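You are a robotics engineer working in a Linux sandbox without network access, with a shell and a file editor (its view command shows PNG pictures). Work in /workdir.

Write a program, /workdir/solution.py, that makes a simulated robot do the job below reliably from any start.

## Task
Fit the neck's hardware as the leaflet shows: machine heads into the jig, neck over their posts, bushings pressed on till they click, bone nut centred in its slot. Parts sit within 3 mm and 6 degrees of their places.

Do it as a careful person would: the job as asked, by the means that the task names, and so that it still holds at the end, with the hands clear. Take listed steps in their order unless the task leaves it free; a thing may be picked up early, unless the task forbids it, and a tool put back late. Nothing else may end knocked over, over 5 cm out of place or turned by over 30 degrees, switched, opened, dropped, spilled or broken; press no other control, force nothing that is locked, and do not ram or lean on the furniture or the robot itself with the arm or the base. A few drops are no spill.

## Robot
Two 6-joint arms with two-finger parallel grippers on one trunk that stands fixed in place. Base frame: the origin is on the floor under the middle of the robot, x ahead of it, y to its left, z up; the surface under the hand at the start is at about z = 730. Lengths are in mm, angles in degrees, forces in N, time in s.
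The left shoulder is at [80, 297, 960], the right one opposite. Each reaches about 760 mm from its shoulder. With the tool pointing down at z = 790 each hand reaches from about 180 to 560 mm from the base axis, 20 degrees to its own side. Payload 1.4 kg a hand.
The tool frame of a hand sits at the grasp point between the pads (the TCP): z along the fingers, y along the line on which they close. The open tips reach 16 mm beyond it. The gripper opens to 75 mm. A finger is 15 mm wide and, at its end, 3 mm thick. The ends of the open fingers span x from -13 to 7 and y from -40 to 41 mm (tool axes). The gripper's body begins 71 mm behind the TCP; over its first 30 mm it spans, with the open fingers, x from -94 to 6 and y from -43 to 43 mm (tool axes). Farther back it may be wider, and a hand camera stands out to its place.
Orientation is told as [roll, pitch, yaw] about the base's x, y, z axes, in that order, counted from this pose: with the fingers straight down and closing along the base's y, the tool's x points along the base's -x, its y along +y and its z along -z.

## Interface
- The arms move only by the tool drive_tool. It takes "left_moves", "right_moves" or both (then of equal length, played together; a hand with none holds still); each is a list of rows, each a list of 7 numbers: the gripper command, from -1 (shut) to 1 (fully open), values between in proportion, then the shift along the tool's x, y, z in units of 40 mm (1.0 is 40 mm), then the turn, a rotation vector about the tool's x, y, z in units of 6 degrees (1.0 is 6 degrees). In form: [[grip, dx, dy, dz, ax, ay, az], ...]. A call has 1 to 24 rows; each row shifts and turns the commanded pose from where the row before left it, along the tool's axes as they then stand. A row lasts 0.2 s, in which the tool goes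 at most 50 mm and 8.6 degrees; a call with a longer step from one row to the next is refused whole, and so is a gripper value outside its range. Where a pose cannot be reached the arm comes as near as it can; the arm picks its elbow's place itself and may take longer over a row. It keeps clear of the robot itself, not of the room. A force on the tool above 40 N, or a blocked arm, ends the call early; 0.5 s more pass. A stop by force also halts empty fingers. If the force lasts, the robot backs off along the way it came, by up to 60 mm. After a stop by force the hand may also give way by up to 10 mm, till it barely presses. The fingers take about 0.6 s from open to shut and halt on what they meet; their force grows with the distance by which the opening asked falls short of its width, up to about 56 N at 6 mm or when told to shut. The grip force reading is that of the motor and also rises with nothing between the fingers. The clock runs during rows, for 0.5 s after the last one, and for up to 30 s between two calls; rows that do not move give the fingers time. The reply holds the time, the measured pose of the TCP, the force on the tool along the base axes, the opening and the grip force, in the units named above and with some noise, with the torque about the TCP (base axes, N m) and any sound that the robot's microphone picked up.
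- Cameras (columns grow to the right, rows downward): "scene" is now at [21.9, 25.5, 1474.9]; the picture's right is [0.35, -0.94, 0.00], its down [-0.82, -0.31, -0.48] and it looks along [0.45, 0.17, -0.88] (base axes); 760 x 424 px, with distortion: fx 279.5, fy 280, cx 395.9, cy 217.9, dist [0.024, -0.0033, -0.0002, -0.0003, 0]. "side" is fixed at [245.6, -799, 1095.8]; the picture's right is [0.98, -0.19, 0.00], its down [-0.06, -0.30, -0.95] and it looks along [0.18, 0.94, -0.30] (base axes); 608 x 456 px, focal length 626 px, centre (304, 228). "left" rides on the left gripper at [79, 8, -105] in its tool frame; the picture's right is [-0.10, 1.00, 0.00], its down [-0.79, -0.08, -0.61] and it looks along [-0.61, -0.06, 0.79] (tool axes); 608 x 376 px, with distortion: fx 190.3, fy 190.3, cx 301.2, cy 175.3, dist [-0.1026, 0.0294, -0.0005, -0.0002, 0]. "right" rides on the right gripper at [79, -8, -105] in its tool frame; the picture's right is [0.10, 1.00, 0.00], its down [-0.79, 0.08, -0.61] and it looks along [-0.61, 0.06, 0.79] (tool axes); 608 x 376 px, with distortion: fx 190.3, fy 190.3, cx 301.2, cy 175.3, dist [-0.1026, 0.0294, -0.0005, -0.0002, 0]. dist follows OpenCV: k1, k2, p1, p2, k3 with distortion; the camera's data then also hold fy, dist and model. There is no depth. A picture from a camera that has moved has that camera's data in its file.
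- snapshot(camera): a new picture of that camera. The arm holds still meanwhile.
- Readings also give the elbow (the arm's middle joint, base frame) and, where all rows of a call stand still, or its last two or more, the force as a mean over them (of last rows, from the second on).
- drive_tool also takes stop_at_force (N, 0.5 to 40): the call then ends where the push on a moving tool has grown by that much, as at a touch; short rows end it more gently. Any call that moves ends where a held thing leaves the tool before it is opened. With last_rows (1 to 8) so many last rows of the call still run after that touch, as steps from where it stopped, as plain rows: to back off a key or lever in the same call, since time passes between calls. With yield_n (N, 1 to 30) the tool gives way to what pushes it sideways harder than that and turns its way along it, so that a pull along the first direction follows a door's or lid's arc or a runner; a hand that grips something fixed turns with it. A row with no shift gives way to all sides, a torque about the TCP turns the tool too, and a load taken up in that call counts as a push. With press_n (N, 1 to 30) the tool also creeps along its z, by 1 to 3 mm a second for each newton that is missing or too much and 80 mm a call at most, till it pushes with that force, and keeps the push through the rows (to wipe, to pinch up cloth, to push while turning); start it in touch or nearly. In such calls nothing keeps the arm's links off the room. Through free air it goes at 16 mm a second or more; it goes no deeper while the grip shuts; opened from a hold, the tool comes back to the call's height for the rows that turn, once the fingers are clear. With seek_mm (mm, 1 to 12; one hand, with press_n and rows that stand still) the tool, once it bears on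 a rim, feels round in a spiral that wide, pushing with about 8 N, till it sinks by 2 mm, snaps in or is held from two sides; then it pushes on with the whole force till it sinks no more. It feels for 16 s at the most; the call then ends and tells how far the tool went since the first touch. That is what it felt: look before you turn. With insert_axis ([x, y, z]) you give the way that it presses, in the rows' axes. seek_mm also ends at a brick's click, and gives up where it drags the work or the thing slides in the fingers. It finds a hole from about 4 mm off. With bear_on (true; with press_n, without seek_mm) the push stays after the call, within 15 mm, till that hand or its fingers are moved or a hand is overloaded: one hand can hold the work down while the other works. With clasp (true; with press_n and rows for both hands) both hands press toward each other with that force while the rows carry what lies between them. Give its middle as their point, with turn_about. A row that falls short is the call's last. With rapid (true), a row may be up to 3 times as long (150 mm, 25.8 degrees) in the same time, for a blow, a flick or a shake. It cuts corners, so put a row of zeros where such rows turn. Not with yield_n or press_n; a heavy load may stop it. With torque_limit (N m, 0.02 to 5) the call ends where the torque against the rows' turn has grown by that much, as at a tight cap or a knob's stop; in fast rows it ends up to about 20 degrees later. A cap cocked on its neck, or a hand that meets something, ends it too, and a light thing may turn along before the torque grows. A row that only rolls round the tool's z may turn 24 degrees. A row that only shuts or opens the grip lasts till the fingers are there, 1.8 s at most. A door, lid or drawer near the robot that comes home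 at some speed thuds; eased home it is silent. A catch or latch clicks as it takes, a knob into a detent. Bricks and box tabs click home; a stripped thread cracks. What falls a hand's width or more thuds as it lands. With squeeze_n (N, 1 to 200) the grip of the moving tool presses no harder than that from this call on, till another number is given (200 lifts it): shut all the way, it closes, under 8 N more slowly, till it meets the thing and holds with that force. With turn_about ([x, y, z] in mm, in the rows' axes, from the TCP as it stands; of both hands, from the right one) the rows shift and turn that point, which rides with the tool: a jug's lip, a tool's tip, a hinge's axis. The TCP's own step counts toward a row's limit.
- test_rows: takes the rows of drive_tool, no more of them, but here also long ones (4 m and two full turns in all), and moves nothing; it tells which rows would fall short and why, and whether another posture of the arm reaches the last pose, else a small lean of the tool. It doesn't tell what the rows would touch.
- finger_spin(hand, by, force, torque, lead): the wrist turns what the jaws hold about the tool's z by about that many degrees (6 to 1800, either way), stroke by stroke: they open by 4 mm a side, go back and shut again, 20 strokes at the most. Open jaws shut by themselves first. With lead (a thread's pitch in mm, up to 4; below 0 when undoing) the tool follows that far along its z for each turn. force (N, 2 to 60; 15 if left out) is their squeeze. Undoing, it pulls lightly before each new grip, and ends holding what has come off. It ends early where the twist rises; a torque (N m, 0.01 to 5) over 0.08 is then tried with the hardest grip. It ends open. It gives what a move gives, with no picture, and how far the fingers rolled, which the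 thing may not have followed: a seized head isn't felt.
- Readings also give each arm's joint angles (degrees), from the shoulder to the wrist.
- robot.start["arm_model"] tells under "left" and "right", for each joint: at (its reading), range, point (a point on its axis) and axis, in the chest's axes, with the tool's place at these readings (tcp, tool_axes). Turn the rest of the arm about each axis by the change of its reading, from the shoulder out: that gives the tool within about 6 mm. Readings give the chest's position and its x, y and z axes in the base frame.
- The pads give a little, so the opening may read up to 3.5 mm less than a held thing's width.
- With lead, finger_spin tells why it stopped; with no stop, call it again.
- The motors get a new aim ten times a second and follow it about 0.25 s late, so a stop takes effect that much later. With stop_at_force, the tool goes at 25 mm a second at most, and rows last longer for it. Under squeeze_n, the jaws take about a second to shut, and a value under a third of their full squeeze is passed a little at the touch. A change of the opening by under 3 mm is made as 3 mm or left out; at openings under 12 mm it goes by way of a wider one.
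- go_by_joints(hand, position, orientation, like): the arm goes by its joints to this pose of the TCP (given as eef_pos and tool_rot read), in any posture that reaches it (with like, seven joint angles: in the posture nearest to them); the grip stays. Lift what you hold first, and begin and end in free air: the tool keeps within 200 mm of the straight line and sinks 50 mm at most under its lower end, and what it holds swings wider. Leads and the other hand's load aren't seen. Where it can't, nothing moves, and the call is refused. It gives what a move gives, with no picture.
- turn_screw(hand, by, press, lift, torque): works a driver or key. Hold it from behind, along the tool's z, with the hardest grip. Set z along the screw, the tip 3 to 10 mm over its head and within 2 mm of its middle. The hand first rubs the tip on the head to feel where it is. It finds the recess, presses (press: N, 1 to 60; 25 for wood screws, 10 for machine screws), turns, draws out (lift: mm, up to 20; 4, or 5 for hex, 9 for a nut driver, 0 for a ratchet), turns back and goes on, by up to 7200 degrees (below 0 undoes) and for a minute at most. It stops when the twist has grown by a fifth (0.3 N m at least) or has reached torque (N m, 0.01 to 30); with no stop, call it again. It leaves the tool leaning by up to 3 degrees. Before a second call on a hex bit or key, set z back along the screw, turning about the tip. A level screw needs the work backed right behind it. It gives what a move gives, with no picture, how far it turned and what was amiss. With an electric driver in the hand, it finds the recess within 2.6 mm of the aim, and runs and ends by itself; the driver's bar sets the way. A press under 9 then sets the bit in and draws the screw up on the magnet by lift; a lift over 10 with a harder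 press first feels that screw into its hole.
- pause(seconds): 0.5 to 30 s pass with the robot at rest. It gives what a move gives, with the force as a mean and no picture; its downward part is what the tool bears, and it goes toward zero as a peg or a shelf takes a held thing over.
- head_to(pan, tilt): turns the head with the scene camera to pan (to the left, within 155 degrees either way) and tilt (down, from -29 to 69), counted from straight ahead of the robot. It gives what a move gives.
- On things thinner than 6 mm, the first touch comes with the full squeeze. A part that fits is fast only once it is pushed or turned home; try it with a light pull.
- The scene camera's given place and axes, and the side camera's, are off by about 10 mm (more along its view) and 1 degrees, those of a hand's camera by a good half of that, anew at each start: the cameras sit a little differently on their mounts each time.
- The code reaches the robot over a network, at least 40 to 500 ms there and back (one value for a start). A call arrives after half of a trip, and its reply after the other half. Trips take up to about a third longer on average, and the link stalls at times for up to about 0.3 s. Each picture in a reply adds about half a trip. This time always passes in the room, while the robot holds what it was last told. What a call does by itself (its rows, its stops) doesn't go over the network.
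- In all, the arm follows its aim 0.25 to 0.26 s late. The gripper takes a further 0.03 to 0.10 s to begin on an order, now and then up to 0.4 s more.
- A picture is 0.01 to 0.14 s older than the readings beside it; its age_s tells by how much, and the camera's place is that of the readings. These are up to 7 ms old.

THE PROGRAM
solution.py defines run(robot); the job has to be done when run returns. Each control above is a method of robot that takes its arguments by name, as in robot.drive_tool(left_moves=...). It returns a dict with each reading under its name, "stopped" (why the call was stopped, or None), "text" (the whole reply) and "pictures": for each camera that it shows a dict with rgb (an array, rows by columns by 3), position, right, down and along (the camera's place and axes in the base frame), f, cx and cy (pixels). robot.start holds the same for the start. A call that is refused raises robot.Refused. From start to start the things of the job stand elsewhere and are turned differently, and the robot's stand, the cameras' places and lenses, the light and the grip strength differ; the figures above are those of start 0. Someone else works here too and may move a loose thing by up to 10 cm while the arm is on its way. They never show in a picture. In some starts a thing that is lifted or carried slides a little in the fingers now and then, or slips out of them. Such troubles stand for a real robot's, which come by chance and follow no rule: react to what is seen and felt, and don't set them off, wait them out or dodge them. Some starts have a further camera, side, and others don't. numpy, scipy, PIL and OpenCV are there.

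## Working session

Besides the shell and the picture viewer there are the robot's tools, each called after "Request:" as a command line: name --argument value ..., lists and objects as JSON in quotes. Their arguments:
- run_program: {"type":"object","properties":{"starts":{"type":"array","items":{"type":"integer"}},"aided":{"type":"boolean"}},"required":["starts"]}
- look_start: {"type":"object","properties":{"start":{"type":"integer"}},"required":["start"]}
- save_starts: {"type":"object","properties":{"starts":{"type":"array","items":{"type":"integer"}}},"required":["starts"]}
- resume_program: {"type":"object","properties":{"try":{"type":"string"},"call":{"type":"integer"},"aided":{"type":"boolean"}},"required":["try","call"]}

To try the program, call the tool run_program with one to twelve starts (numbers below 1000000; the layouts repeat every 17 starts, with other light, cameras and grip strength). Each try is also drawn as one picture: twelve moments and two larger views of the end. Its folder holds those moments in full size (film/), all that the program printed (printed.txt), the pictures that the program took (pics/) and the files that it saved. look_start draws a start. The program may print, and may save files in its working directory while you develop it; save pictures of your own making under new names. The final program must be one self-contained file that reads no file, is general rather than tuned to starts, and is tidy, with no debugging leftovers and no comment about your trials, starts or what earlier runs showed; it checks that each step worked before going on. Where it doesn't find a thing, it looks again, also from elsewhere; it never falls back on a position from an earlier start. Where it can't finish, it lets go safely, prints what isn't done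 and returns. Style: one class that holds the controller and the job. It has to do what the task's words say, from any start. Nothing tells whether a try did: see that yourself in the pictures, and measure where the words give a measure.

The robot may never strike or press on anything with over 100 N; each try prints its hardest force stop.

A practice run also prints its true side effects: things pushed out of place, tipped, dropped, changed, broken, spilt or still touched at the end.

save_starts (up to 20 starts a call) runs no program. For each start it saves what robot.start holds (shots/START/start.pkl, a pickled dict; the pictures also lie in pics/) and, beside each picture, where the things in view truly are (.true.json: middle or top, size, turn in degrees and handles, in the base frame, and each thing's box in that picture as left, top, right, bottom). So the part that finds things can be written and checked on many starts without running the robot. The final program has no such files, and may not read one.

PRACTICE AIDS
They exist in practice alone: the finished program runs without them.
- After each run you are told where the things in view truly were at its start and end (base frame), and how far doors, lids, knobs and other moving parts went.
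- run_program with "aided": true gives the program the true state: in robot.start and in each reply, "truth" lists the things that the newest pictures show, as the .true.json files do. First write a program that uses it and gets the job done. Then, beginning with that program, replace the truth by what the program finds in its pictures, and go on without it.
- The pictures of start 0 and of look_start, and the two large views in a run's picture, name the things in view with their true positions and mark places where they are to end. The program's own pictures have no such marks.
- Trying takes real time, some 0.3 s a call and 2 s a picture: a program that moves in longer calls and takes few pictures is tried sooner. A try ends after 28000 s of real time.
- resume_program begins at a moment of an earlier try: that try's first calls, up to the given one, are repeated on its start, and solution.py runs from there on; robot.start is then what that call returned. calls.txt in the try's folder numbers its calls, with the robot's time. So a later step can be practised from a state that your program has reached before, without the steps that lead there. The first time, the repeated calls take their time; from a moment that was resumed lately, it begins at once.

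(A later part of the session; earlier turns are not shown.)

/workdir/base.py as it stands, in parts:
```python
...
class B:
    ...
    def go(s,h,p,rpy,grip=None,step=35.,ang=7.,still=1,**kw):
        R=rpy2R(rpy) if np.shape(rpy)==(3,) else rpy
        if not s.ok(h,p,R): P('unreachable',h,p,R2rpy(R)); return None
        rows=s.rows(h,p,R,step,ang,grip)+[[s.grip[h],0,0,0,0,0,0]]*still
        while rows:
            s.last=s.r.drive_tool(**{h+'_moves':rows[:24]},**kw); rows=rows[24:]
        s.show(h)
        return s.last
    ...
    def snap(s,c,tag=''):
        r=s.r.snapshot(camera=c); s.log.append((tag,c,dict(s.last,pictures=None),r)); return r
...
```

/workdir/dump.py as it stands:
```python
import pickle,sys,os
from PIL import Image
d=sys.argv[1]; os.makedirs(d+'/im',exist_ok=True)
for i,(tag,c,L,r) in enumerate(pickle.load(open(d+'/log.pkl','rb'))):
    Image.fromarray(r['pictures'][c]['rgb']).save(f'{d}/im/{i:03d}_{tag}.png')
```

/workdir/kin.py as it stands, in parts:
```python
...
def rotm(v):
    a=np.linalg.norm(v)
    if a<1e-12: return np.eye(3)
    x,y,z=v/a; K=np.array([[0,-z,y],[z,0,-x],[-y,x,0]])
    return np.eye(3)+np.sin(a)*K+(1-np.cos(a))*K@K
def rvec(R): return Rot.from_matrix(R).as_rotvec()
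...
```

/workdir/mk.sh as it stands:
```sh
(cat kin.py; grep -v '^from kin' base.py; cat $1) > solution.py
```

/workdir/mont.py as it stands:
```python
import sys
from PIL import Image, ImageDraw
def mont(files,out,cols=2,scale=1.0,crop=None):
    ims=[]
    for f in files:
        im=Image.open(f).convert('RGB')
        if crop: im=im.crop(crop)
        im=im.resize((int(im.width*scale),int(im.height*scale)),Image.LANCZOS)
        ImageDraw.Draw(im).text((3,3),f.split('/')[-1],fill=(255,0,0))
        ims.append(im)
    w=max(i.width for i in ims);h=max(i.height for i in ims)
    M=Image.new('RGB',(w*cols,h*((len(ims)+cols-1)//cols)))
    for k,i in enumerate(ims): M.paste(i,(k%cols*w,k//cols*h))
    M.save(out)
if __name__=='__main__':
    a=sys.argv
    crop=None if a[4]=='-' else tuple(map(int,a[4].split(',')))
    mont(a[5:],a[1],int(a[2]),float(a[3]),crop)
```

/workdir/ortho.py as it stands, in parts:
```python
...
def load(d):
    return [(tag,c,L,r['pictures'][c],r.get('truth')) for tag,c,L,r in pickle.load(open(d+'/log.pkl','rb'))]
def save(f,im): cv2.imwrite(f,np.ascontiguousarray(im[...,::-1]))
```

View /workdir/v/a.png

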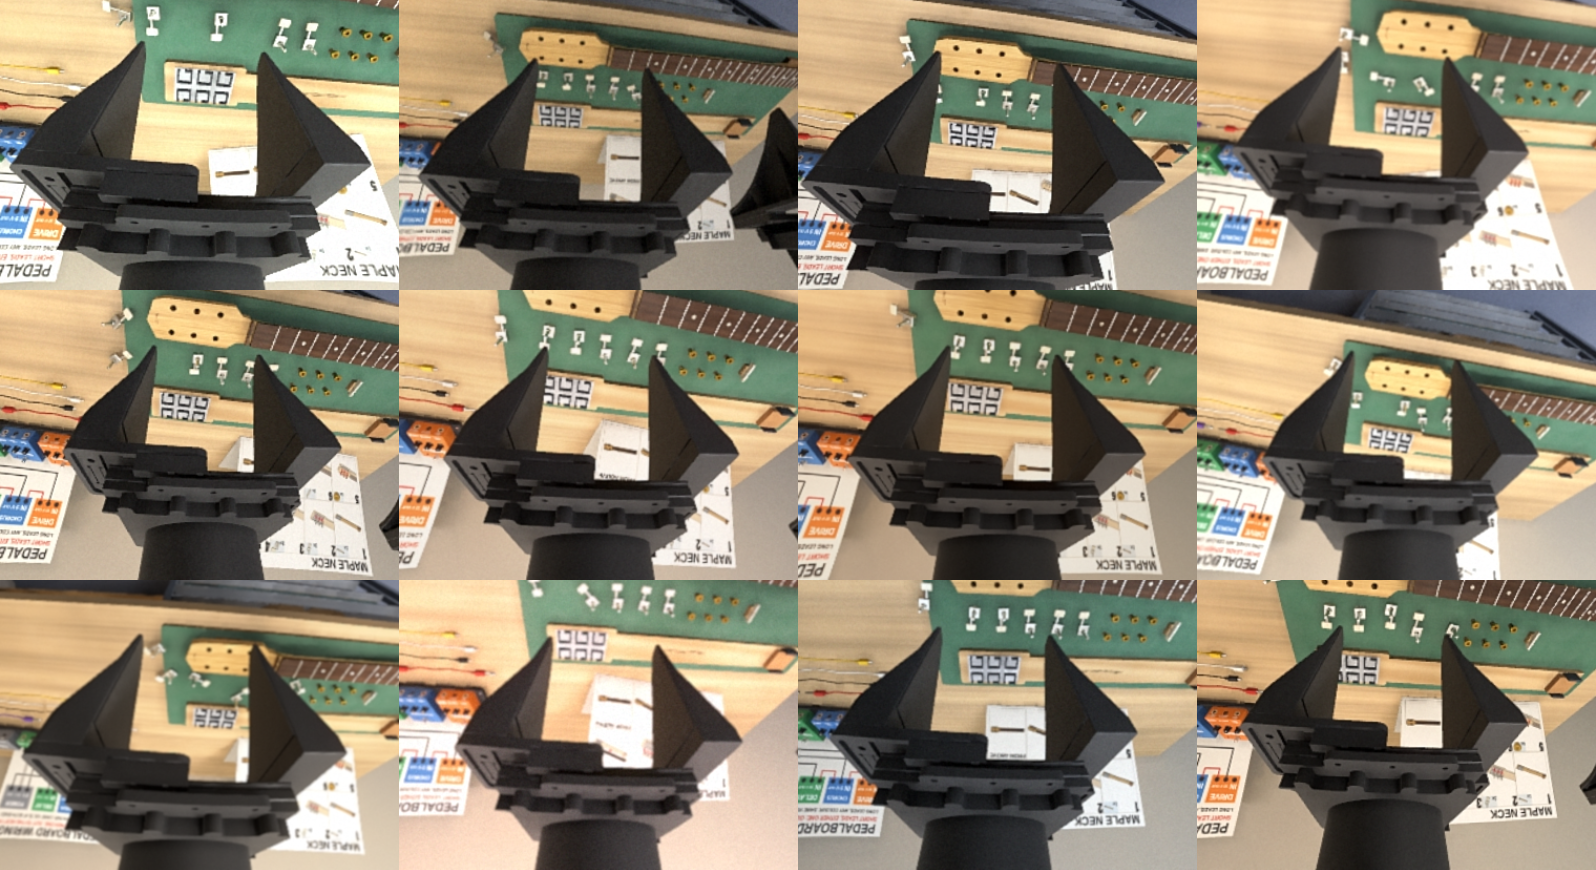

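```bash
cd /workdir; cat > vis.py <<'E'
import numpy as np, cv2
from kin import *
COL=dict(table=(225,190,140),felt=(75,125,95),ply=(230,190,125),plyside=(105,80,45),steel=(180,185,190),black=(50,50,55),
 cork=(215,155,95),corkside=(125,85,50),maple=(230,190,105),mapleside=(125,95,40),rose=(110,80,68),roseside=(55,35,22),hole=(55,40,22),
 white=(235,235,228),ivory=(240,235,205),chrome=(215,215,210),brass=(215,175,65),unknown=(np.nan,)*3,finger=(40,40,42))
MAT={k:i for i,k in enumerate(COL)}; RGB=np.array(list(COL.values()),float)
def T_(R=np.eye(3),t=(0,0,0)):
    T=np.eye(4);T[:3,:3]=R;T[:3,3]=t;return T
def inv(T): return T_(T[:3,:3].T,-T[:3,:3].T@T[:3,3])
def tf(T,X): return np.asarray(X,float)@T[:3,:3].T+T[:3,3]
def Rz(d): return rotm(np.array([0,0,np.radians(d)]))
def twist(x): return T_(rotm(np.asarray(x[3:],float)),x[:3])
def rect(x0,x1,y0,y1,c=0):
    x0,x1=sorted((x0,x1));y0,y1=sorted((y0,y1))
    if not c: return [(x0,y0),(x1,y0),(x1,y1),(x0,y1)]
    return [(x0+c,y0),(x1-c,y0),(x1,y0+c),(x1,y1-c),(x1-c,y1),(x0+c,y1),(x0,y1-c),(x0,y0+c)]
def ring(x,y,r,n=16):
    a=np.arange(n)*2*np.pi/n; r=r*2/(1+np.cos(np.pi/n))
    return np.c_[x+r*np.cos(a),y+r*np.sin(a)]
def prism(poly,z0,z1,top,side=None,edges='tbv',step=4.,T=None,skip=()):
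    return dict(poly=np.array(poly,float),z=(z0,z1),top=top,side=side or top,edges=edges,step=step,T=np.eye(4) if T is None else T,skip=skip)
def build(solids,counts=None):
    N=[];D=[];M=[];start=[];A=[];Bb=[];S=[];I=[];k=0
    for si,s in enumerate(solids):
        p=s['poly'];z0,z1=s['z'];n=len(p);e=np.roll(p,-1,0)-p;nn=np.c_[e[:,1],-e[:,0],np.zeros(n)];nn/=np.linalg.norm(nn,axis=1)[:,None]
        nn=np.vstack([[0,0,1],[0,0,-1],nn]);pt=np.vstack([[0,0,z1],[0,0,z0],np.c_[p,np.zeros(n)]])
        nn=nn@s['T'][:3,:3].T;pt=tf(s['T'],pt)
        start.append(k);k+=n+2;N.append(nn);D.append((nn*pt).sum(1));M+=[MAT[s['top']],MAT[s['side']]]+[MAT[s['side']]]*n
        t=tf(s['T'],np.c_[p,np.full(n,z1)]);b=tf(s['T'],np.c_[p,np.full(n,z0)])
        keep=[i for i in range(n) if i not in s['skip']]
        for c,(a0,a1) in dict(t=(t,np.roll(t,-1,0)),b=(b,np.roll(b,-1,0)),v=(b,t)).items():
            if c in s['edges']: A.append(a0[keep]);Bb.append(a1[keep]);S+=[s['step']]*len(keep);I+=[si]*len(keep)
    A=np.vstack(A);Bb=np.vstack(Bb);L=np.linalg.norm(Bb-A,axis=1)
    if counts is None: counts=np.maximum(1,np.round(L/np.array(S)).astype(int))
    idx=np.repeat(np.arange(len(A)),counts);u=np.concatenate([(np.arange(c)+.5)/c for c in counts])
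    return dict(N=np.vstack(N),D=np.concatenate(D),M=np.array(M),start=np.array(start),X=A[idx]+(Bb-A)[idx]*u[:,None],dir=((Bb-A)/L[:,None])[idx],counts=counts,sid=np.array(I)[idx])
def project(pic,C):
    z=np.maximum(C[...,2],1e-3);x=C[...,0]/z;y=C[...,1]/z;k=pic.get('dist',np.zeros(5));r=np.minimum(x*x+y*y,12);f=1+r*(k[0]+r*(k[1]+r*k[4]))
    return np.stack([pic['f']*(x*f+2*k[2]*x*y+k[3]*(r+2*x*x))+pic['cx'],pic.get('fy',pic['f'])*(y*f+k[2]*(r+2*y*y)+2*k[3]*x*y)+pic['cy']],-1)
def rays(pic,uv):
    K=np.array([[pic['f'],0,pic['cx']],[0,pic.get('fy',pic['f']),pic['cy']],[0,0,1.]])
    p=cv2.undistortPointsIter(np.asarray(uv,float).reshape(-1,1,2),K,np.array(pic.get('dist',np.zeros(5)),float),None,None,(3,30,1e-4))[:,0]
    return np.c_[p,np.ones(len(p))]
def cast(items,d):
    """items: (model, T_cam_obj); d rays with z=1 -> depth, material"""
    depth=np.full(len(d),np.inf);mat=np.full(len(d),MAT['unknown'])
    for m,T in items:
        N=m['N']@T[:3,:3].T;D=m['D']+N@T[:3,3]
        den=d.astype('f4')@N.T.astype('f4');den[np.abs(den)<1e-7]=1e-7;t=D.astype('f4')/den
        tin=np.where(den<0,t,-np.inf);a=np.maximum.reduceat(tin,m['start'],1);b=np.minimum.reduceat(np.where(den>0,t,np.inf),m['start'],1)
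        a=np.where((a<b)&(a>0),a,np.inf).min(1);hit=a<depth
        if hit.any():
            depth[hit]=a[hit];mat[hit]=m['M'][np.abs(tin[hit]-a[hit,None]).argmin(1)]
    return depth,mat
def visible(pic,m,T,items,mask=None,gap=1.3,mincon=35):
    """edge samples of m that show: index, colour step"""
    C=tf(T,m['X']);uv=project(pic,C);H,W=pic['rgb'].shape[:2]
    ok=(C[:,2]>15)&(uv[:,0]>3)&(uv[:,0]<W-4)&(uv[:,1]>3)&(uv[:,1]<H-4)&((C[:,0]**2+C[:,1]**2)<5*C[:,2]**2)
    i=np.flatnonzero(ok)
    if mask is not None: i=i[~mask[uv[i,1].astype(int),uv[i,0].astype(int)]]
    if not len(i): return i,np.zeros((0,3))
    C=C[i];d=C/C[:,2:];n=np.cross(C,m['dir'][i]@T[:3,:3].T)[:,:2];ln=np.linalg.norm(n,axis=1)
    n=np.c_[n/np.maximum(ln,1e-9)[:,None],np.zeros(len(i))]/pic['f']
    dep,ma=cast(items,np.vstack([d+n*gap,d-n*gap,d+n*.15,d-n*.15]));dep=dep.reshape(4,-1);ma=ma.reshape(4,-1)
    step=RGB[ma[0]]-RGB[ma[1]]
    tol=.4+C[:,2]*.004
    good=(dep[2:].min(0)>C[:,2]-tol)&(ma[2]!=ma[3])&(np.linalg.norm(np.nan_to_num(step),axis=1)>mincon)&(ln>.25*np.linalg.norm(C,axis=1))
    near=np.nan_to_num(RGB[ma[2]]-RGB[ma[3]])
    good&=np.linalg.norm(near-np.nan_to_num(step),axis=1)<.35*np.linalg.norm(near,axis=1)
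    return i[good],step[good]
def normals(pic,C,dirC):
    uv=project(pic,C);t=project(pic,C+dirC*.05)-uv;t/=np.linalg.norm(t,axis=1)[:,None]+1e-12
    return uv,np.c_[-t[:,1],t[:,0]]
def profile(img,uv,n,step,reach):
    s=np.arange(-reach-1,reach+1.01,.5);t=np.c_[n[:,1],-n[:,0]]
    P=(uv[:,None,:]+n[:,None,:]*s[None,:,None])
    v=sum(cv2.remap(img,(P+t[:,None]*k).astype('f4'),None,cv2.INTER_LINEAR,borderMode=cv2.BORDER_REPLICATE) for k in(-.8,0,.8))/3
    v=(v*(step/(step**2).sum(1)[:,None])[:,None]).sum(2)
    return s[2:-2],(v[:,4:]-v[:,:-4]+v[:,3:-1]-v[:,1:-3])/2
def search(img,uv,n,step,reach):
    s,g=profile(img,uv,n,step,reach)
    pk=np.zeros_like(g);pk[:,1:-1]=np.where((g[:,1:-1]>=g[:,:-2])&(g[:,1:-1]>g[:,2:]),g[:,1:-1],0)
    k=np.clip((np.minimum(pk,.6)*np.exp(-.5*(s/reach)**2)).argmax(1),1,len(s)-2);r=np.arange(len(k))
    a,b,c=g[r,k-1],g[r,k],g[r,k+1]
    return s[k]+.25*np.clip((a-c)/np.minimum(a-2*b+c,-1e-6),-1,1),np.clip((pk[r,k]-.08)/.22,0,1)
def pixjac(pic,C,n):
    uv=project(pic,C);return np.stack([((project(pic,C+e*.02)-uv)*n).sum(1)/.02 for e in np.eye(3)],1)
def draw(pic,pts,k=2,im=None,col=(255,0,0)):
    if im is None: im=cv2.resize(pic['rgb'],None,fx=k,fy=k,interpolation=cv2.INTER_CUBIC)
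    for u in pts: cv2.circle(im,(int(((u[0]+.5)*k-.5)*8),int(((u[1]+.5)*k-.5)*8)),6,col,-1,cv2.LINE_AA,3)
    return im
E
cat > geo.py <<'E'
from vis import *
G0=dict(jx=490.,jy=-90.,jw=48.,jy0=-78.,jy1=72.,jh=12.,nw=35.,jy2=569.,sw=40.,sl=57.,sh=14.,pitch=38.,px0=12.,px1=35.,pw=10.5,wall=4.,ph=19.,n0=-9.,n1=-1.,
 cw=30.,cy0=490.,cy1=550.,ch=26.,kx0=29.5,kx1=35.5,ky0=500.,ky1=540.,kh=38.,
 nx=276.,ny=-91.,hz=15.,hx=21.5,hr=4.8,hw=37.,hw2=36.,hy0=-63.,hy1=-80.,hy2=-72.,hx2=31.,hy3=-56.,hy4=61.,hy5=73.,hx5=24.,hy6=88.,
 fy0=97.,fy1=556.,fw0=21.5,fw1=28.,fz=24.,fz0=19.,ry0=88.,ry1=91.,rz=24.,sz=19.,scale=648.,f0=97.,
 bw=165.,bl=370.,br=7.5,bi=3.3,bh=2.)
def board(g):
    s=[prism(rect(-2000,2000,-2000,2000),-20,-9,'table',edges='')]
    s.append(prism(rect(-g['bw'],g['bw'],-g['bl'],g['bl'],5),-9,0,'felt','plyside','t',8,skip=(1,3,5,7)))
    for x in(-42,0):
        for y in(-18,22,62):
            s+=[prism(ring(x,y,4,8),0,16,'unknown',edges=''),prism(ring(x,y,g['br']),18-g['bh'],18,'brass','unknown','t'),prism(ring(x,y,g['bi'],12),17,18.02,'hole',edges='t')]
    s.append(prism(rect(-21-21.5,-21+21.5,117.5,122.5),8,18,'white','unknown','t'))
    s.append(prism(rect(-21-12,-21+12,113,127),0,12,'unknown',edges=''))
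    return s
def jig(g):
    s=[prism(rect(-g['jw'],g['jw'],g['jy0'],g['jy1'],4),0,g['jh'],'ply','plyside','tb',5,skip=(1,3,5,7)),
       prism(rect(-g['nw'],g['nw'],g['jy1']-5,g['jy2']),0,g['jh'],'ply','plyside','tb',8),
       prism(rect(-g['sw'],g['sw'],-g['sl'],g['sl']),g['jh'],g['sh'],'steel','steel','t')]
    w=g['wall'];a,b,c=g['px0'],g['px1'],g['pw']
    for sx in(-1,1):
        for k in(-1,0,1):
            y=k*g['pitch']
            for x0,x1,y0,y1 in((a-w,a,-c,c),(a-w,b+w,-c-w,-c),(a-w,b+w,c,c+w),(b,b+w,g['n1'],c),(b,b+w,-c,g['n0'])):
                s.append(prism(rect(sx*x0,sx*x1,y+y0,y+y1),g['sh'],g['ph'],'black',step=3.5))
        s.append(prism(rect(sx*g['kx0'],sx*g['kx1'],g['ky0'],g['ky1']),g['jh'],g['kh'],'black'))
    s.append(prism(rect(-g['cw'],g['cw'],g['cy0'],g['cy1']),g['jh'],g['ch'],'cork','corkside'))
    return s
def neck(g):
    hz=g['hz']
    s=[prism([(0,g['hy1']),(g['hw'],g['hy0']),(g['hw'],g['hy4']),(g['hx5'],g['hy5']),(-g['hx5'],g['hy5']),(-g['hw'],g['hy4']),(-g['hw2'],g['hy3']),(-g['hx2'],g['hy2'])],0,hz,'maple','mapleside','tb'),
       prism([(-g['hx5'],g['hy5']),(g['hx5'],g['hy5']),(g['fw0'],g['hy6']),(-g['fw0'],g['hy6'])],0,hz,'maple','mapleside','tb'),
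       prism([(-g['fw0'],g['fy0']),(g['fw0'],g['fy0']),(g['fw1'],g['fy1']),(-g['fw1'],g['fy1'])],g['fz0'],g['fz'],'rose','roseside','tb',8),
       prism([(-g['fw0'],g['ry0']),(g['fw0'],g['ry0']),(g['fw1'],g['fy1']),(-g['fw1'],g['fy1'])],8,g['sz'],'mapleside','mapleside',''),
       prism(rect(-g['fw0'],g['fw0'],g['ry0'],g['ry1']),g['sz'],g['rz'],'rose','roseside','tb')]
    for sx in(-1,1):
        for k in(-1,0,1): s.append(prism(ring(sx*g['hx'],k*g['pitch'],g['hr']),hz-1,hz+.02,'hole',edges='t'))
    fr=lambda n:g['f0']+g['scale']*(1-2**(-n/12))
    for n in(3,5,7,9,15,17,19,21): s.append(prism(ring(0,(fr(n)+fr(n-1))/2,3.2,10),g['fz']-1,g['fz']+.03,'white',edges='t'))
    return s
def scene(g):
    out=[]
    for f,t in((board,(394,150,739)),(jig,(g['jx'],g['jy'],739)),(neck,(g['nx'],g['ny'],753))):
        for s in f(g): s['T']=T_(t=t)@s['T'];out.append(s)
    return out
E
cat > fit1.py <<'E'
from geo import *
from ortho import load,save
import pickle,sys
D=load('runs/005_start0')
def fmask(pic):
    g=cv2.GaussianBlur(pic['rgb'],(0,0),1).max(2)<75
    g=cv2.morphologyEx(g.astype('u1'),cv2.MORPH_OPEN,np.ones((3,3),'u1'));g[:135]=0
    n,l=cv2.connectedComponents(g);m=l==l[-5,300];m[235:]=1
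    return cv2.dilate(m.astype('u1'),np.ones((13,13),'u1'))>0
def posefit(pic,m,T,mask,reaches):
    img=cv2.GaussianBlur(pic['rgb'].astype('f4'),(0,0),.6)
    for reach in reaches:
        i,st=visible(pic,m,T,[(m,T)],mask)
        for it in range(2):
            C=tf(T,m['X'][i]);uv,n=normals(pic,C,m['dir'][i]@T[:3,:3].T);r,w=search(img,uv,n,st,reach)
            J=pixjac(pic,C,n);J=np.c_[J,np.cross(C,J)];x=np.zeros(6)
            for k in range(5):
                ww=w/(1+((r-J@x)/(reach*.25))**2)
                x=np.linalg.solve(J.T@(J*ww[:,None])+np.diag([.05]*3+[500]*3),J.T@(ww*r))
            T=twist(x)@T
    return T,np.mean(w*(np.abs(r-J@x)<1))
def coarse(pic,m,T,mask):
    i,st=visible(pic,m,T,[(m,T)],mask);img=cv2.GaussianBlur(pic['rgb'].astype('f4'),(0,0),1.2)
    rs=np.random.RandomState(0);C=tf(T,m['X'][i]);uv,n=normals(pic,C,m['dir'][i]@T[:3,:3].T);s,g=profile(img,uv,n,st,40);g=np.clip(g,0,.3)
    J=pixjac(pic,C,n);J=np.c_[J,np.cross(C,J)];sg=np.array([6,6,6,.03,.03,.03]);mu=np.zeros(6);cov=np.diag(sg**2)
    for it in range(8):
        X=rs.multivariate_normal(mu,cov,3000);k=np.clip(np.round((X@J.T-s[0])*2).astype(int),0,len(s)-1)
        sc=g[np.arange(len(i))[None],k].mean(1);b=X[np.argsort(-sc)[:100]];mu=b.mean(0);cov=np.cov(b.T)*1.3
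    return twist(mu)@T
if __name__=='__main__':
    m=build(scene(G0));out={};ims=[]
    for k,(tag,c,L,pic,tr) in enumerate(D):
        if c=='scene' or tag=='grip': continue
        T=inv(T_(np.array([pic['right'],pic['down'],pic['along']]).T,pic['position']));mask=fmask(pic)
        T1=coarse(pic,m,T,mask);T1,q=posefit(pic,m,T1,mask,[6,4,3]);out[k]=T1
        print(k,tag,round(q,2),(inv(T1)[:3,3]-inv(T)[:3,3]).round(1),np.degrees(rvec(T1[:3,:3].T@T[:3,:3])).round(1))
        if k in(1,4,23,26,34,40): i,st=visible(pic,m,T1,[(m,T1)],mask);ims.append(draw(pic,project(pic,tf(T1,m['X'][i])))[:440,150:1050])
    pickle.dump(out,open('poses.pkl','wb'));save('v/a.png',np.vstack([np.hstack(ims[i:i+2]) for i in(0,2,4)]))
E
time python3 fit1.py
```

```text
0 jig 0.9 [13.3  5.9 -0.5] [-1.5  1.  -1.6]
1 jig 0.88 [13.2  3.1 -1.6] [-1.   0.8 -1.1]
2 jig 0.96 [13.8 -1.  -2.5] [-0.7  0.7 -1.3]
3 jig 0.95 [13.   0.5 -3. ] [-1.   0.2 -1.7]
4 jig 0.89 [ 8.3  8.7 -1.4] [-1.   0.6 -1.5]
5 jig 0.87 [ 4.9 10.5 -2.6] [-0.8  1.  -1.1]
6 jig 0.97 [13.4 -2.8 -0.8] [-1.3  0.8 -1. ]
7 jig 0.92 [ 2.5  9.  -4.8] [-0.6  1.4 -1.5]
8 head 0.76 [13.   3.1 -3.9] [-0.7  1.1 -1.3]
9 head 0.78 [13.8 -0.3  0.1] [-0.5  1.4 -1.5]
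10 head 0.79 [17.1 -5.2  2.2] [-0.2  1.7 -0.4]
11 head 0.71 [ 5.8 10.4 -0.4] [ 0.   2.1 -0.9]
12 head 0.93 [ 7.6 -9.4  0.6] [-1.1  0.8 -0.8]
13 head 0.77 [15.9  2.7 -1.6] [-1.7  1.2 -2. ]
14 head 0.82 [13.7  1.   1.2] [-1.2  1.9 -1.8]
15 head 0.63 [17.5 -4.8  1.5] [-1.   1.5 -0.4]
16 head 0.71 [ 4.1 11.1 -2.2] [-0.8  1.2 -1.3]
17 head 0.72 [ 16.5  -9.9 -14.8] [-2.4 -1.4 -2.4]
18 head 0.78 [18.3 -0.2 -3.3] [-0.5  1.4 -0.9]
19 head 0.73 [17.3 -1.7  0.5] [-0.2  1.7 -1.1]
20 head 0.74 [15.4 -3.7  1.4] [-0.3  1.2 -0.8]
21 head 0.77 [6.5 9.  1. ] [ 0.1  2.2 -0.7]
22 head 0.49 [ 17.7  11.5 -15.5] [-1.4 -1.3 -2.1]
23 stock 0.6 [21.8 -2.9 -2.3] [-0.7  1.9 -1. ]
24 stock 0.73 [18.6 -4.8 -0.1] [-0.8  1.7 -0.6]
25 stock 0.76 [6.8 6.7 0.6] [-1.1  1.6 -1.3]
26 stock 0.71 [ 7.9  4.2 -5.1] [ 0.   1.3 -1.1]
27 stock 0.43 [19.2  3.7 -5.5] [-2.1  1.3 -1.2]
28 stock 0.48 [19.3 -2.3 -5.5] [-1.9  0.7 -1.2]
29 stock 0.71 [ 8.5  7.7 -2.7] [-1.5  1.2 -1.3]
30 stock 0.64 [ 7.4  4.7 -7.9] [ 0.   0.7 -1.3]
31 stock 0.79 [2.4 9.  0.3] [ 0.1  2.4 -0.8]
33 bush 0.71 [ 0.5  3.3 -8.9] [ 2.7  1.3 -1.2]
34 bush 0.76 [  3.5   4.8 -11.8] [ 3.2  1.6 -0.2]
35 bush 0.68 [ 1.3  3.4 -7.5] [ 3.1  1.2 -0.6]
36 nut 0.75 [-0.3 -2.6 -4.7] [ 2.3  2.1 -1.3]
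37 nut 0.8 [  1.9   1.  -10.6] [ 2.3  2.2 -0.3]
38 nut 0.72 [ 1.5  1.4 -7.2] [ 2.4  2.  -0.8]
39 cradle 0.9 [ -1.4 -10.2   0.4] [ 1.5  2.8 -1.1]
40 cradle 0.9 [ -0.8 -10.   -6.1] [1.3 3.5 0. ]
41 cradle 0.64 [ 3.3 -2.6 -8.4] [ 1.   2.4 -1.3]
42 heel 0.68 [-0.7 -3.9 -4.4] [ 0.5  2.5 -1.4]
43 heel 0.67 [  1.7  -7.  -10.4] [ 0.6  2.4 -0.2]
44 heel 0.63 [ 1.9  3.3 -9.4] [ 0.5  1.9 -1. ]
45 neck 0.56 [-1.5  4.2 -8.7] [ 2.4  0.8 -1.2]
46 neck 0.68 [  3.5   6.1 -14. ] [ 3.2  0.9 -0.4]
47 neck 0.29 [11.6 12.9  3.9] [ 3.2  3.4 -1.9]
48 wide 0.67 [  0.6  11.9 -10.6] [ 1.4  1.4 -2.2]
real	0m55.711s
user	1m13.648s
sys	0m14.358s
```

View /workdir/v/a.png

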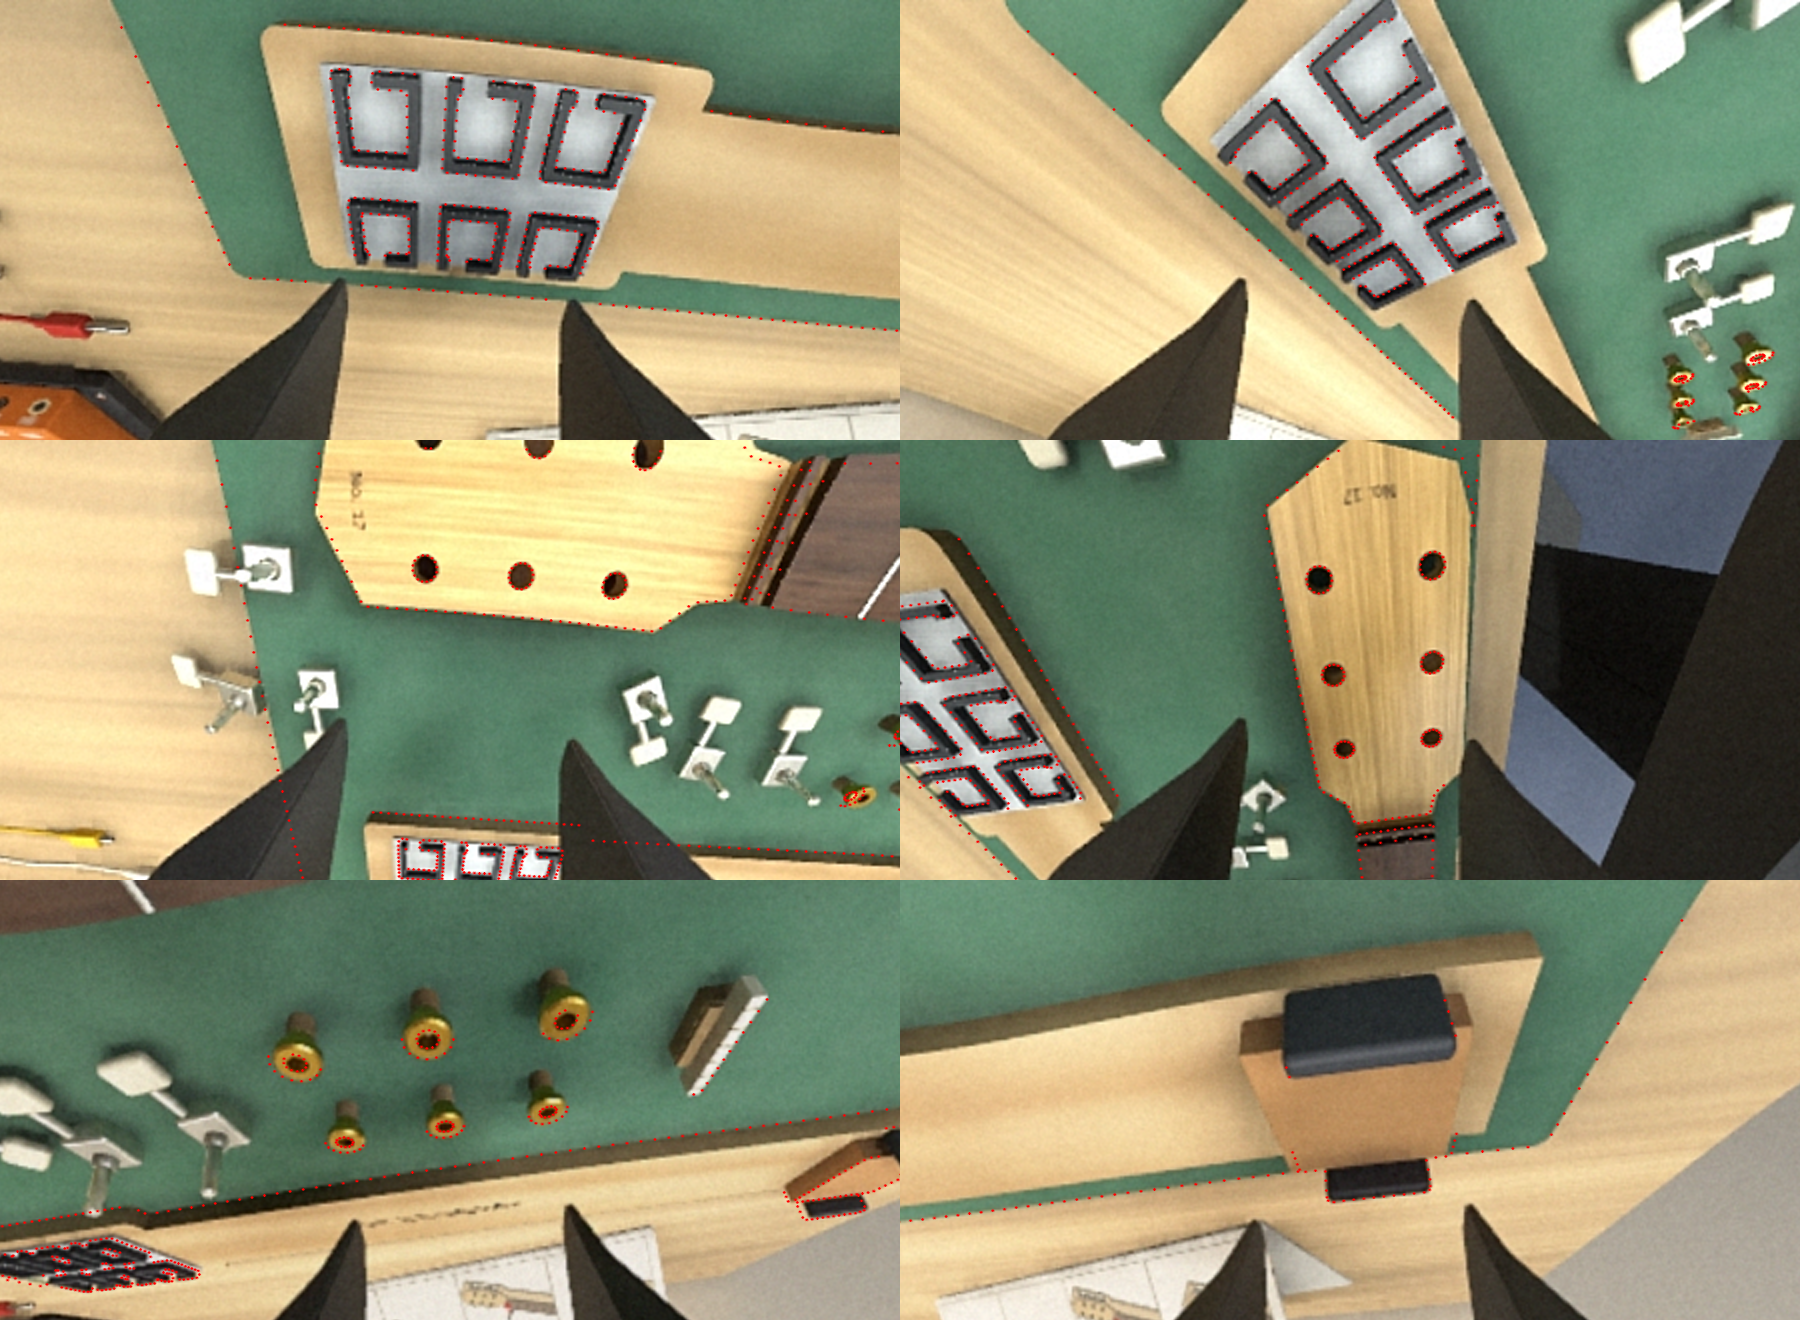

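```bash
cd /workdir; cat > e4.py <<'E'
def run(robot):
    b=B(robot)
    for h,y in(('left',330),('right',-250)):
        b.go(h,[380,y,950],[0,-50,0])
        for g in (1,0.4,-0.2,-0.75,-1):
            b.go(h,[380,y,950],[0,-50,0],grip=g,still=5); b.snap(h,'grip')
    b.save()
E
sh mk.sh e4.py
```

```text
(no output)
```

Request:
run_program --starts '[0,1,2,4,9]'

```text
start 0: the program ran to its end; ended at 28 s after 22 calls; force stops 0; side effects: none; picture: runs/006_start0/film.png
truly, at the start (base frame, mm): maple guitar neck middle [276.0, 147.0, 765.0], turned -90.0 degrees; treble machine head middle [370.0, 77.0, 757.0], turned -86.0 degrees; treble machine head middle [370.0, 26.0, 757.0], turned -95.0 degrees; treble machine head middle [302.0, -215.0, 757.0], turned -4.0 degrees; bass machine head middle [370.0, -80.0, 757.0], turned -86.0 degrees; bass machine head middle [363.0, -249.0, 750.0], turned 171.0 degrees; bass machine head middle [370.0, -187.0, 757.0], turned -88.0 degrees; bone string nut middle [373.0, 270.0, 752.0], turned -90.0 degrees; brass bushing middle [352.0, 212.0, 752.0], turned 90.0 degrees; brass bushing middle [352.0, 172.0, 752.0], turned 90.0 degrees; brass bushing middle [352.0, 132.0, 752.0], turned 90.0 degrees; brass bushing middle [394.0, 212.0, 752.0], turned 90.0 degrees; brass bushing middle [394.0, 172.0, 752.0], turned 90.0 degrees; brass bushing middle [394.0, 132.0, 752.0], turned 90.0 degrees; green job board middle [394.0, 150.0, 741.0], turned -90.0 degrees; headstock jig middle [490.0, 156.0, 758.0], turned -90.0 degrees
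truly, at the end (base frame, mm): maple guitar neck middle [276.0, 147.0, 765.0], turned -90.0 degrees; treble machine head middle [370.0, 77.0, 757.0], turned -86.0 degrees; treble machine head middle [370.0, 26.0, 757.0], turned -95.0 degrees; treble machine head middle [302.0, -215.0, 757.0], turned -4.0 degrees; bass machine head middle [370.0, -80.0, 757.0], turned -86.0 degrees; bass machine head middle [363.0, -249.0, 750.0], turned 171.0 degrees; bass machine head middle [370.0, -187.0, 757.0], turned -88.0 degrees; bone string nut middle [373.0, 270.0, 752.0], turned -90.0 degrees; brass bushing middle [352.0, 212.0, 752.0], turned 90.0 degrees; brass bushing middle [352.0, 172.0, 752.0], turned 90.0 degrees; brass bushing middle [352.0, 132.0, 752.0], turned 90.0 degrees; brass bushing middle [394.0, 212.0, 752.0], turned 90.0 degrees; brass bushing middle [394.0, 172.0, 752.0], turned 90.0 degrees; brass bushing middle [394.0, 132.0, 752.0], turned 90.0 degrees; green job board middle [394.0, 150.0, 741.0], turned -90.0 degrees; yellow power plug middle [493.0, -399.0, 736.0], turned 92.0 degrees

start 1: the program ran to its end; ended at 28 s after 22 calls; force stops 0; side effects: none; picture: runs/006_start1/film.png
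truly, at the start (base frame, mm): maple guitar neck middle [376.0, 147.0, 765.0], turned -90.0 degrees; treble machine head middle [487.0, 79.0, 757.0], turned -60.0 degrees; treble machine head middle [470.0, 26.0, 757.0], turned -95.0 degrees; treble machine head middle [470.0, -29.0, 757.0], turned -88.0 degrees; bass machine head middle [470.0, -80.0, 757.0], turned -86.0 degrees; bass machine head middle [470.0, -135.0, 757.0], turned -95.0 degrees; bass machine head middle [388.0, -233.0, 753.0], turned 150.0 degrees; bone string nut middle [473.0, 270.0, 752.0], turned -90.0 degrees; brass bushing middle [452.0, 212.0, 752.0], turned 90.0 degrees; brass bushing middle [452.0, 172.0, 752.0], turned 90.0 degrees; brass bushing middle [452.0, 132.0, 752.0], turned 90.0 degrees; brass bushing middle [494.0, 212.0, 752.0], turned 90.0 degrees; brass bushing middle [494.0, 172.0, 752.0], turned 90.0 degrees; brass bushing middle [494.0, 132.0, 752.0], turned 90.0 degrees; green job board middle [494.0, 150.0, 741.0], turned -90.0 degrees; headstock jig middle [590.0, 156.0, 758.0], turned -90.0 degrees
truly, at the end (base frame, mm): maple guitar neck middle [376.0, 147.0, 765.0], turned -90.0 degrees; treble machine head middle [487.0, 79.0, 757.0], turned -60.0 degrees; treble machine head middle [470.0, 26.0, 757.0], turned -95.0 degrees; treble machine head middle [470.0, -29.0, 757.0], turned -88.0 degrees; bass machine head middle [470.0, -80.0, 757.0], turned -86.0 degrees; bass machine head middle [470.0, -135.0, 757.0], turned -95.0 degrees; bass machine head middle [388.0, -233.0, 753.0], turned 150.0 degrees; bone string nut middle [473.0, 270.0, 752.0], turned -90.0 degrees; brass bushing middle [452.0, 212.0, 752.0], turned 90.0 degrees; brass bushing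 middle [452.0, 172.0, 752.0], turned 90.0 degrees; brass bushing middle [452.0, 132.0, 752.0], turned 90.0 degrees; brass bushing middle [494.0, 212.0, 752.0], turned 90.0 degrees; brass bushing middle [494.0, 172.0, 752.0], turned 90.0 degrees; brass bushing middle [494.0, 132.0, 752.0], turned 90.0 degrees; green job board middle [494.0, 150.0, 741.0], turned -90.0 degrees; headstock jig middle [590.0, 156.0, 758.0], turned -90.0 degrees

start 2: the program ran to its end; ended at 26 s after 22 calls; force stops 0; side effects: none; picture: runs/006_start2/film.png
truly, at the start (base frame, mm): maple guitar neck middle [376.0, 147.0, 765.0], turned -90.0 degrees; treble machine head middle [470.0, 77.0, 757.0], turned -86.0 degrees; treble machine head middle [470.0, 26.0, 757.0], turned -95.0 degrees; treble machine head middle [470.0, -29.0, 757.0], turned -88.0 degrees; bass machine head middle [470.0, -80.0, 757.0], turned -86.0 degrees; bass machine head middle [476.0, -172.0, 757.0], turned -81.0 degrees; bass machine head middle [380.0, -220.0, 757.0], turned 105.0 degrees; bone string nut middle [473.0, 270.0, 752.0], turned -90.0 degrees; brass bushing middle [452.0, 212.0, 752.0], turned 90.0 degrees; brass bushing middle [452.0, 172.0, 752.0], turned 90.0 degrees; brass bushing middle [452.0, 132.0, 752.0], turned 90.0 degrees; brass bushing middle [494.0, 212.0, 752.0], turned 90.0 degrees; brass bushing middle [494.0, 172.0, 752.0], turned 90.0 degrees; brass bushing middle [494.0, 132.0, 752.0], turned 90.0 degrees; green job board middle [494.0, 150.0, 741.0], turned -90.0 degrees; headstock jig middle [590.0, 156.0, 758.0], turned -90.0 degrees
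truly, at the end (base frame, mm): maple guitar neck middle [376.0, 147.0, 765.0], turned -90.0 degrees; treble machine head middle [470.0, 77.0, 757.0], turned -86.0 degrees; treble machine head middle [470.0, 26.0, 757.0], turned -95.0 degrees; treble machine head middle [470.0, -29.0, 757.0], turned -88.0 degrees; bass machine head middle [470.0, -80.0, 757.0], turned -86.0 degrees; bass machine head middle [476.0, -172.0, 757.0], turned -81.0 degrees; bass machine head middle [380.0, -220.0, 757.0], turned 105.0 degrees; bone string nut middle [473.0, 270.0, 752.0], turned -90.0 degrees; brass bushing middle [452.0, 212.0, 752.0], turned 90.0 degrees; brass bushing middle [452.0, 172.0, 752.0], turned 90.0 degrees; brass bushing middle [452.0, 132.0, 752.0], turned 90.0 degrees; brass bushing middle [494.0, 212.0, 752.0], turned 90.0 degrees; brass bushing middle [494.0, 172.0, 752.0], turned 90.0 degrees; brass bushing middle [494.0, 132.0, 752.0], turned 90.0 degrees; green job board middle [494.0, 150.0, 741.0], turned -90.0 degrees; yellow power plug middle [593.0, -399.0, 736.0], turned 92.0 degrees

start 4: the program ran to its end; ended at 29 s after 22 calls; force stops 0; side effects: none; picture: runs/006_start4/film.png
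truly, at the start (base frame, mm): maple guitar neck middle [376.0, 147.0, 765.0], turned -90.0 degrees; treble machine head middle [470.0, 77.0, 757.0], turned -86.0 degrees; treble machine head middle [470.0, 26.0, 757.0], turned -95.0 degrees; treble machine head middle [470.0, -29.0, 757.0], turned -88.0 degrees; bass machine head middle [470.0, -80.0, 757.0], turned -86.0 degrees; bass machine head middle [393.0, -227.0, 754.0], turned 45.0 degrees; bass machine head middle [481.0, -233.0, 752.0], turned 41.0 degrees; bone string nut middle [473.0, 270.0, 752.0], turned -90.0 degrees; brass bushing middle [452.0, 172.0, 752.0], turned 90.0 degrees; brass bushing middle [452.0, 132.0, 752.0], turned 90.0 degrees; brass bushing middle [494.0, 212.0, 752.0], turned 90.0 degrees; green job board middle [494.0, 150.0, 741.0], turned -90.0 degrees; headstock jig middle [590.0, 156.0, 758.0], turned -90.0 degrees; mailer middle [476.0, 150.0, 525.0], turned -90.0 degrees
truly, at the end (base frame, mm): maple guitar neck middle [376.0, 147.0, 765.0], turned -90.0 degrees; treble machine head middle [470.0, 77.0, 757.0], turned -86.0 degrees; treble machine head middle [470.0, 26.0, 757.0], turned -95.0 degrees; treble machine head middle [470.0, -29.0, 757.0], turned -88.0 degrees; bass machine head middle [470.0, -80.0, 757.0], turned -86.0 degrees; bass machine head middle [393.0, -227.0, 754.0], turned 45.0 degrees; bass machine head middle [481.0, -233.0, 752.0], turned 41.0 degrees; bone string nut middle [473.0, 270.0, 752.0], turned -90.0 degrees; brass bushing middle [452.0, 212.0, 752.0], turned 90.0 degrees; brass bushing middle [452.0, 172.0, 752.0], turned 90.0 degrees; brass bushing middle [452.0, 132.0, 752.0], turned 90.0 degrees; brass bushing middle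 [494.0, 212.0, 752.0], turned 90.0 degrees; brass bushing middle [494.0, 172.0, 752.0], turned 90.0 degrees; brass bushing middle [494.0, 132.0, 752.0], turned 90.0 degrees; green job board middle [494.0, 150.0, 741.0], turned -90.0 degrees; yellow power plug middle [593.0, -399.0, 736.0], turned 92.0 degrees
truly, parts that move: mailer left inner wall turns from 90 (shut) to 0 (open) degrees: -0 at the start, -0 to -0 on the way, -0 at the end; mailer left outer wall turns from 90 (shut) to 0 (open) degrees: -0 at the start, -0 to -0 on the way, -0 at the end

start 9: the program ran to its end; ended at 26 s after 22 calls; force stops 0; side effects: none; picture: runs/006_start9/film.png
truly, at the start (base frame, mm): maple guitar neck middle [276.0, 97.0, 765.0], turned -90.0 degrees; treble machine head middle [370.0, 27.0, 757.0], turned -86.0 degrees; treble machine head middle [370.0, -24.0, 757.0], turned -95.0 degrees; treble machine head middle [370.0, -79.0, 757.0], turned -88.0 degrees; bass machine head middle [375.0, -135.0, 757.0], turned 138.0 degrees; bass machine head middle [280.0, -285.0, 753.0], turned 172.0 degrees; bass machine head middle [357.0, -235.0, 757.0], turned -74.0 degrees; bone string nut middle [373.0, 220.0, 752.0], turned -90.0 degrees; brass bushing middle [352.0, 162.0, 752.0], turned 90.0 degrees; brass bushing middle [352.0, 122.0, 752.0], turned 90.0 degrees; brass bushing middle [352.0, 82.0, 752.0], turned 90.0 degrees; brass bushing middle [394.0, 162.0, 752.0], turned 90.0 degrees; brass bushing middle [394.0, 122.0, 752.0], turned 90.0 degrees; brass bushing middle [394.0, 82.0, 752.0], turned 90.0 degrees; green job board middle [394.0, 100.0, 741.0], turned -90.0 degrees; headstock jig middle [490.0, 106.0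, 758.0], turned -90.0 degrees
truly, at the end (base frame, mm): maple guitar neck middle [276.0, 97.0, 765.0], turned -90.0 degrees; treble machine head middle [370.0, 27.0, 757.0], turned -86.0 degrees; treble machine head middle [370.0, -24.0, 757.0], turned -95.0 degrees; treble machine head middle [370.0, -79.0, 757.0], turned -88.0 degrees; bass machine head middle [375.0, -135.0, 757.0], turned 138.0 degrees; bass machine head middle [280.0, -285.0, 753.0], turned 172.0 degrees; bass machine head middle [357.0, -235.0, 757.0], turned -74.0 degrees; bone string nut middle [373.0, 220.0, 752.0], turned -90.0 degrees; brass bushing middle [352.0, 162.0, 752.0], turned 90.0 degrees; brass bushing middle [352.0, 122.0, 752.0], turned 90.0 degrees; brass bushing middle [352.0, 82.0, 752.0], turned 90.0 degrees; brass bushing middle [394.0, 162.0, 752.0], turned 90.0 degrees; brass bushing middle [394.0, 122.0, 752.0], turned 90.0 degrees; brass bushing middle [394.0, 82.0, 752.0], turned 90.0 degrees; white power plug middle [532.0, -414.0, 736.0], turned 91.0 degrees; yellow power plug middle [493.0, -449.0, 736.0], turned 92.0 degrees
```

```bash
cd /workdir; ls runs; for s in 0 4; do python3 dump.py runs/006_start$s; done; cut -c1-200 runs/006_start0/log.txt | awk '{print $(NF-3),$(NF-2)}' | tr '\n' ';'; P=runs/006_start0/im;  python3 mont.py v/a.png 3 1.7 140,120,460,340 $P/00[0234579]* runs/006_start4/im/00[58]*
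```

```text
002_start1
003_start0
004_start0
004_start5
005_start0
006_start0
006_start1
006_start2
006_start4
006_start9
75.0 0.2;75.0 0.1;53.0 0.1;30.0 0.1;10.0 0.1;0.0 42.8;75.0 0.0;75.0 0.1;53.0 0.0;30.0 0.1;10.0 0.0;0.0 42.8;
```

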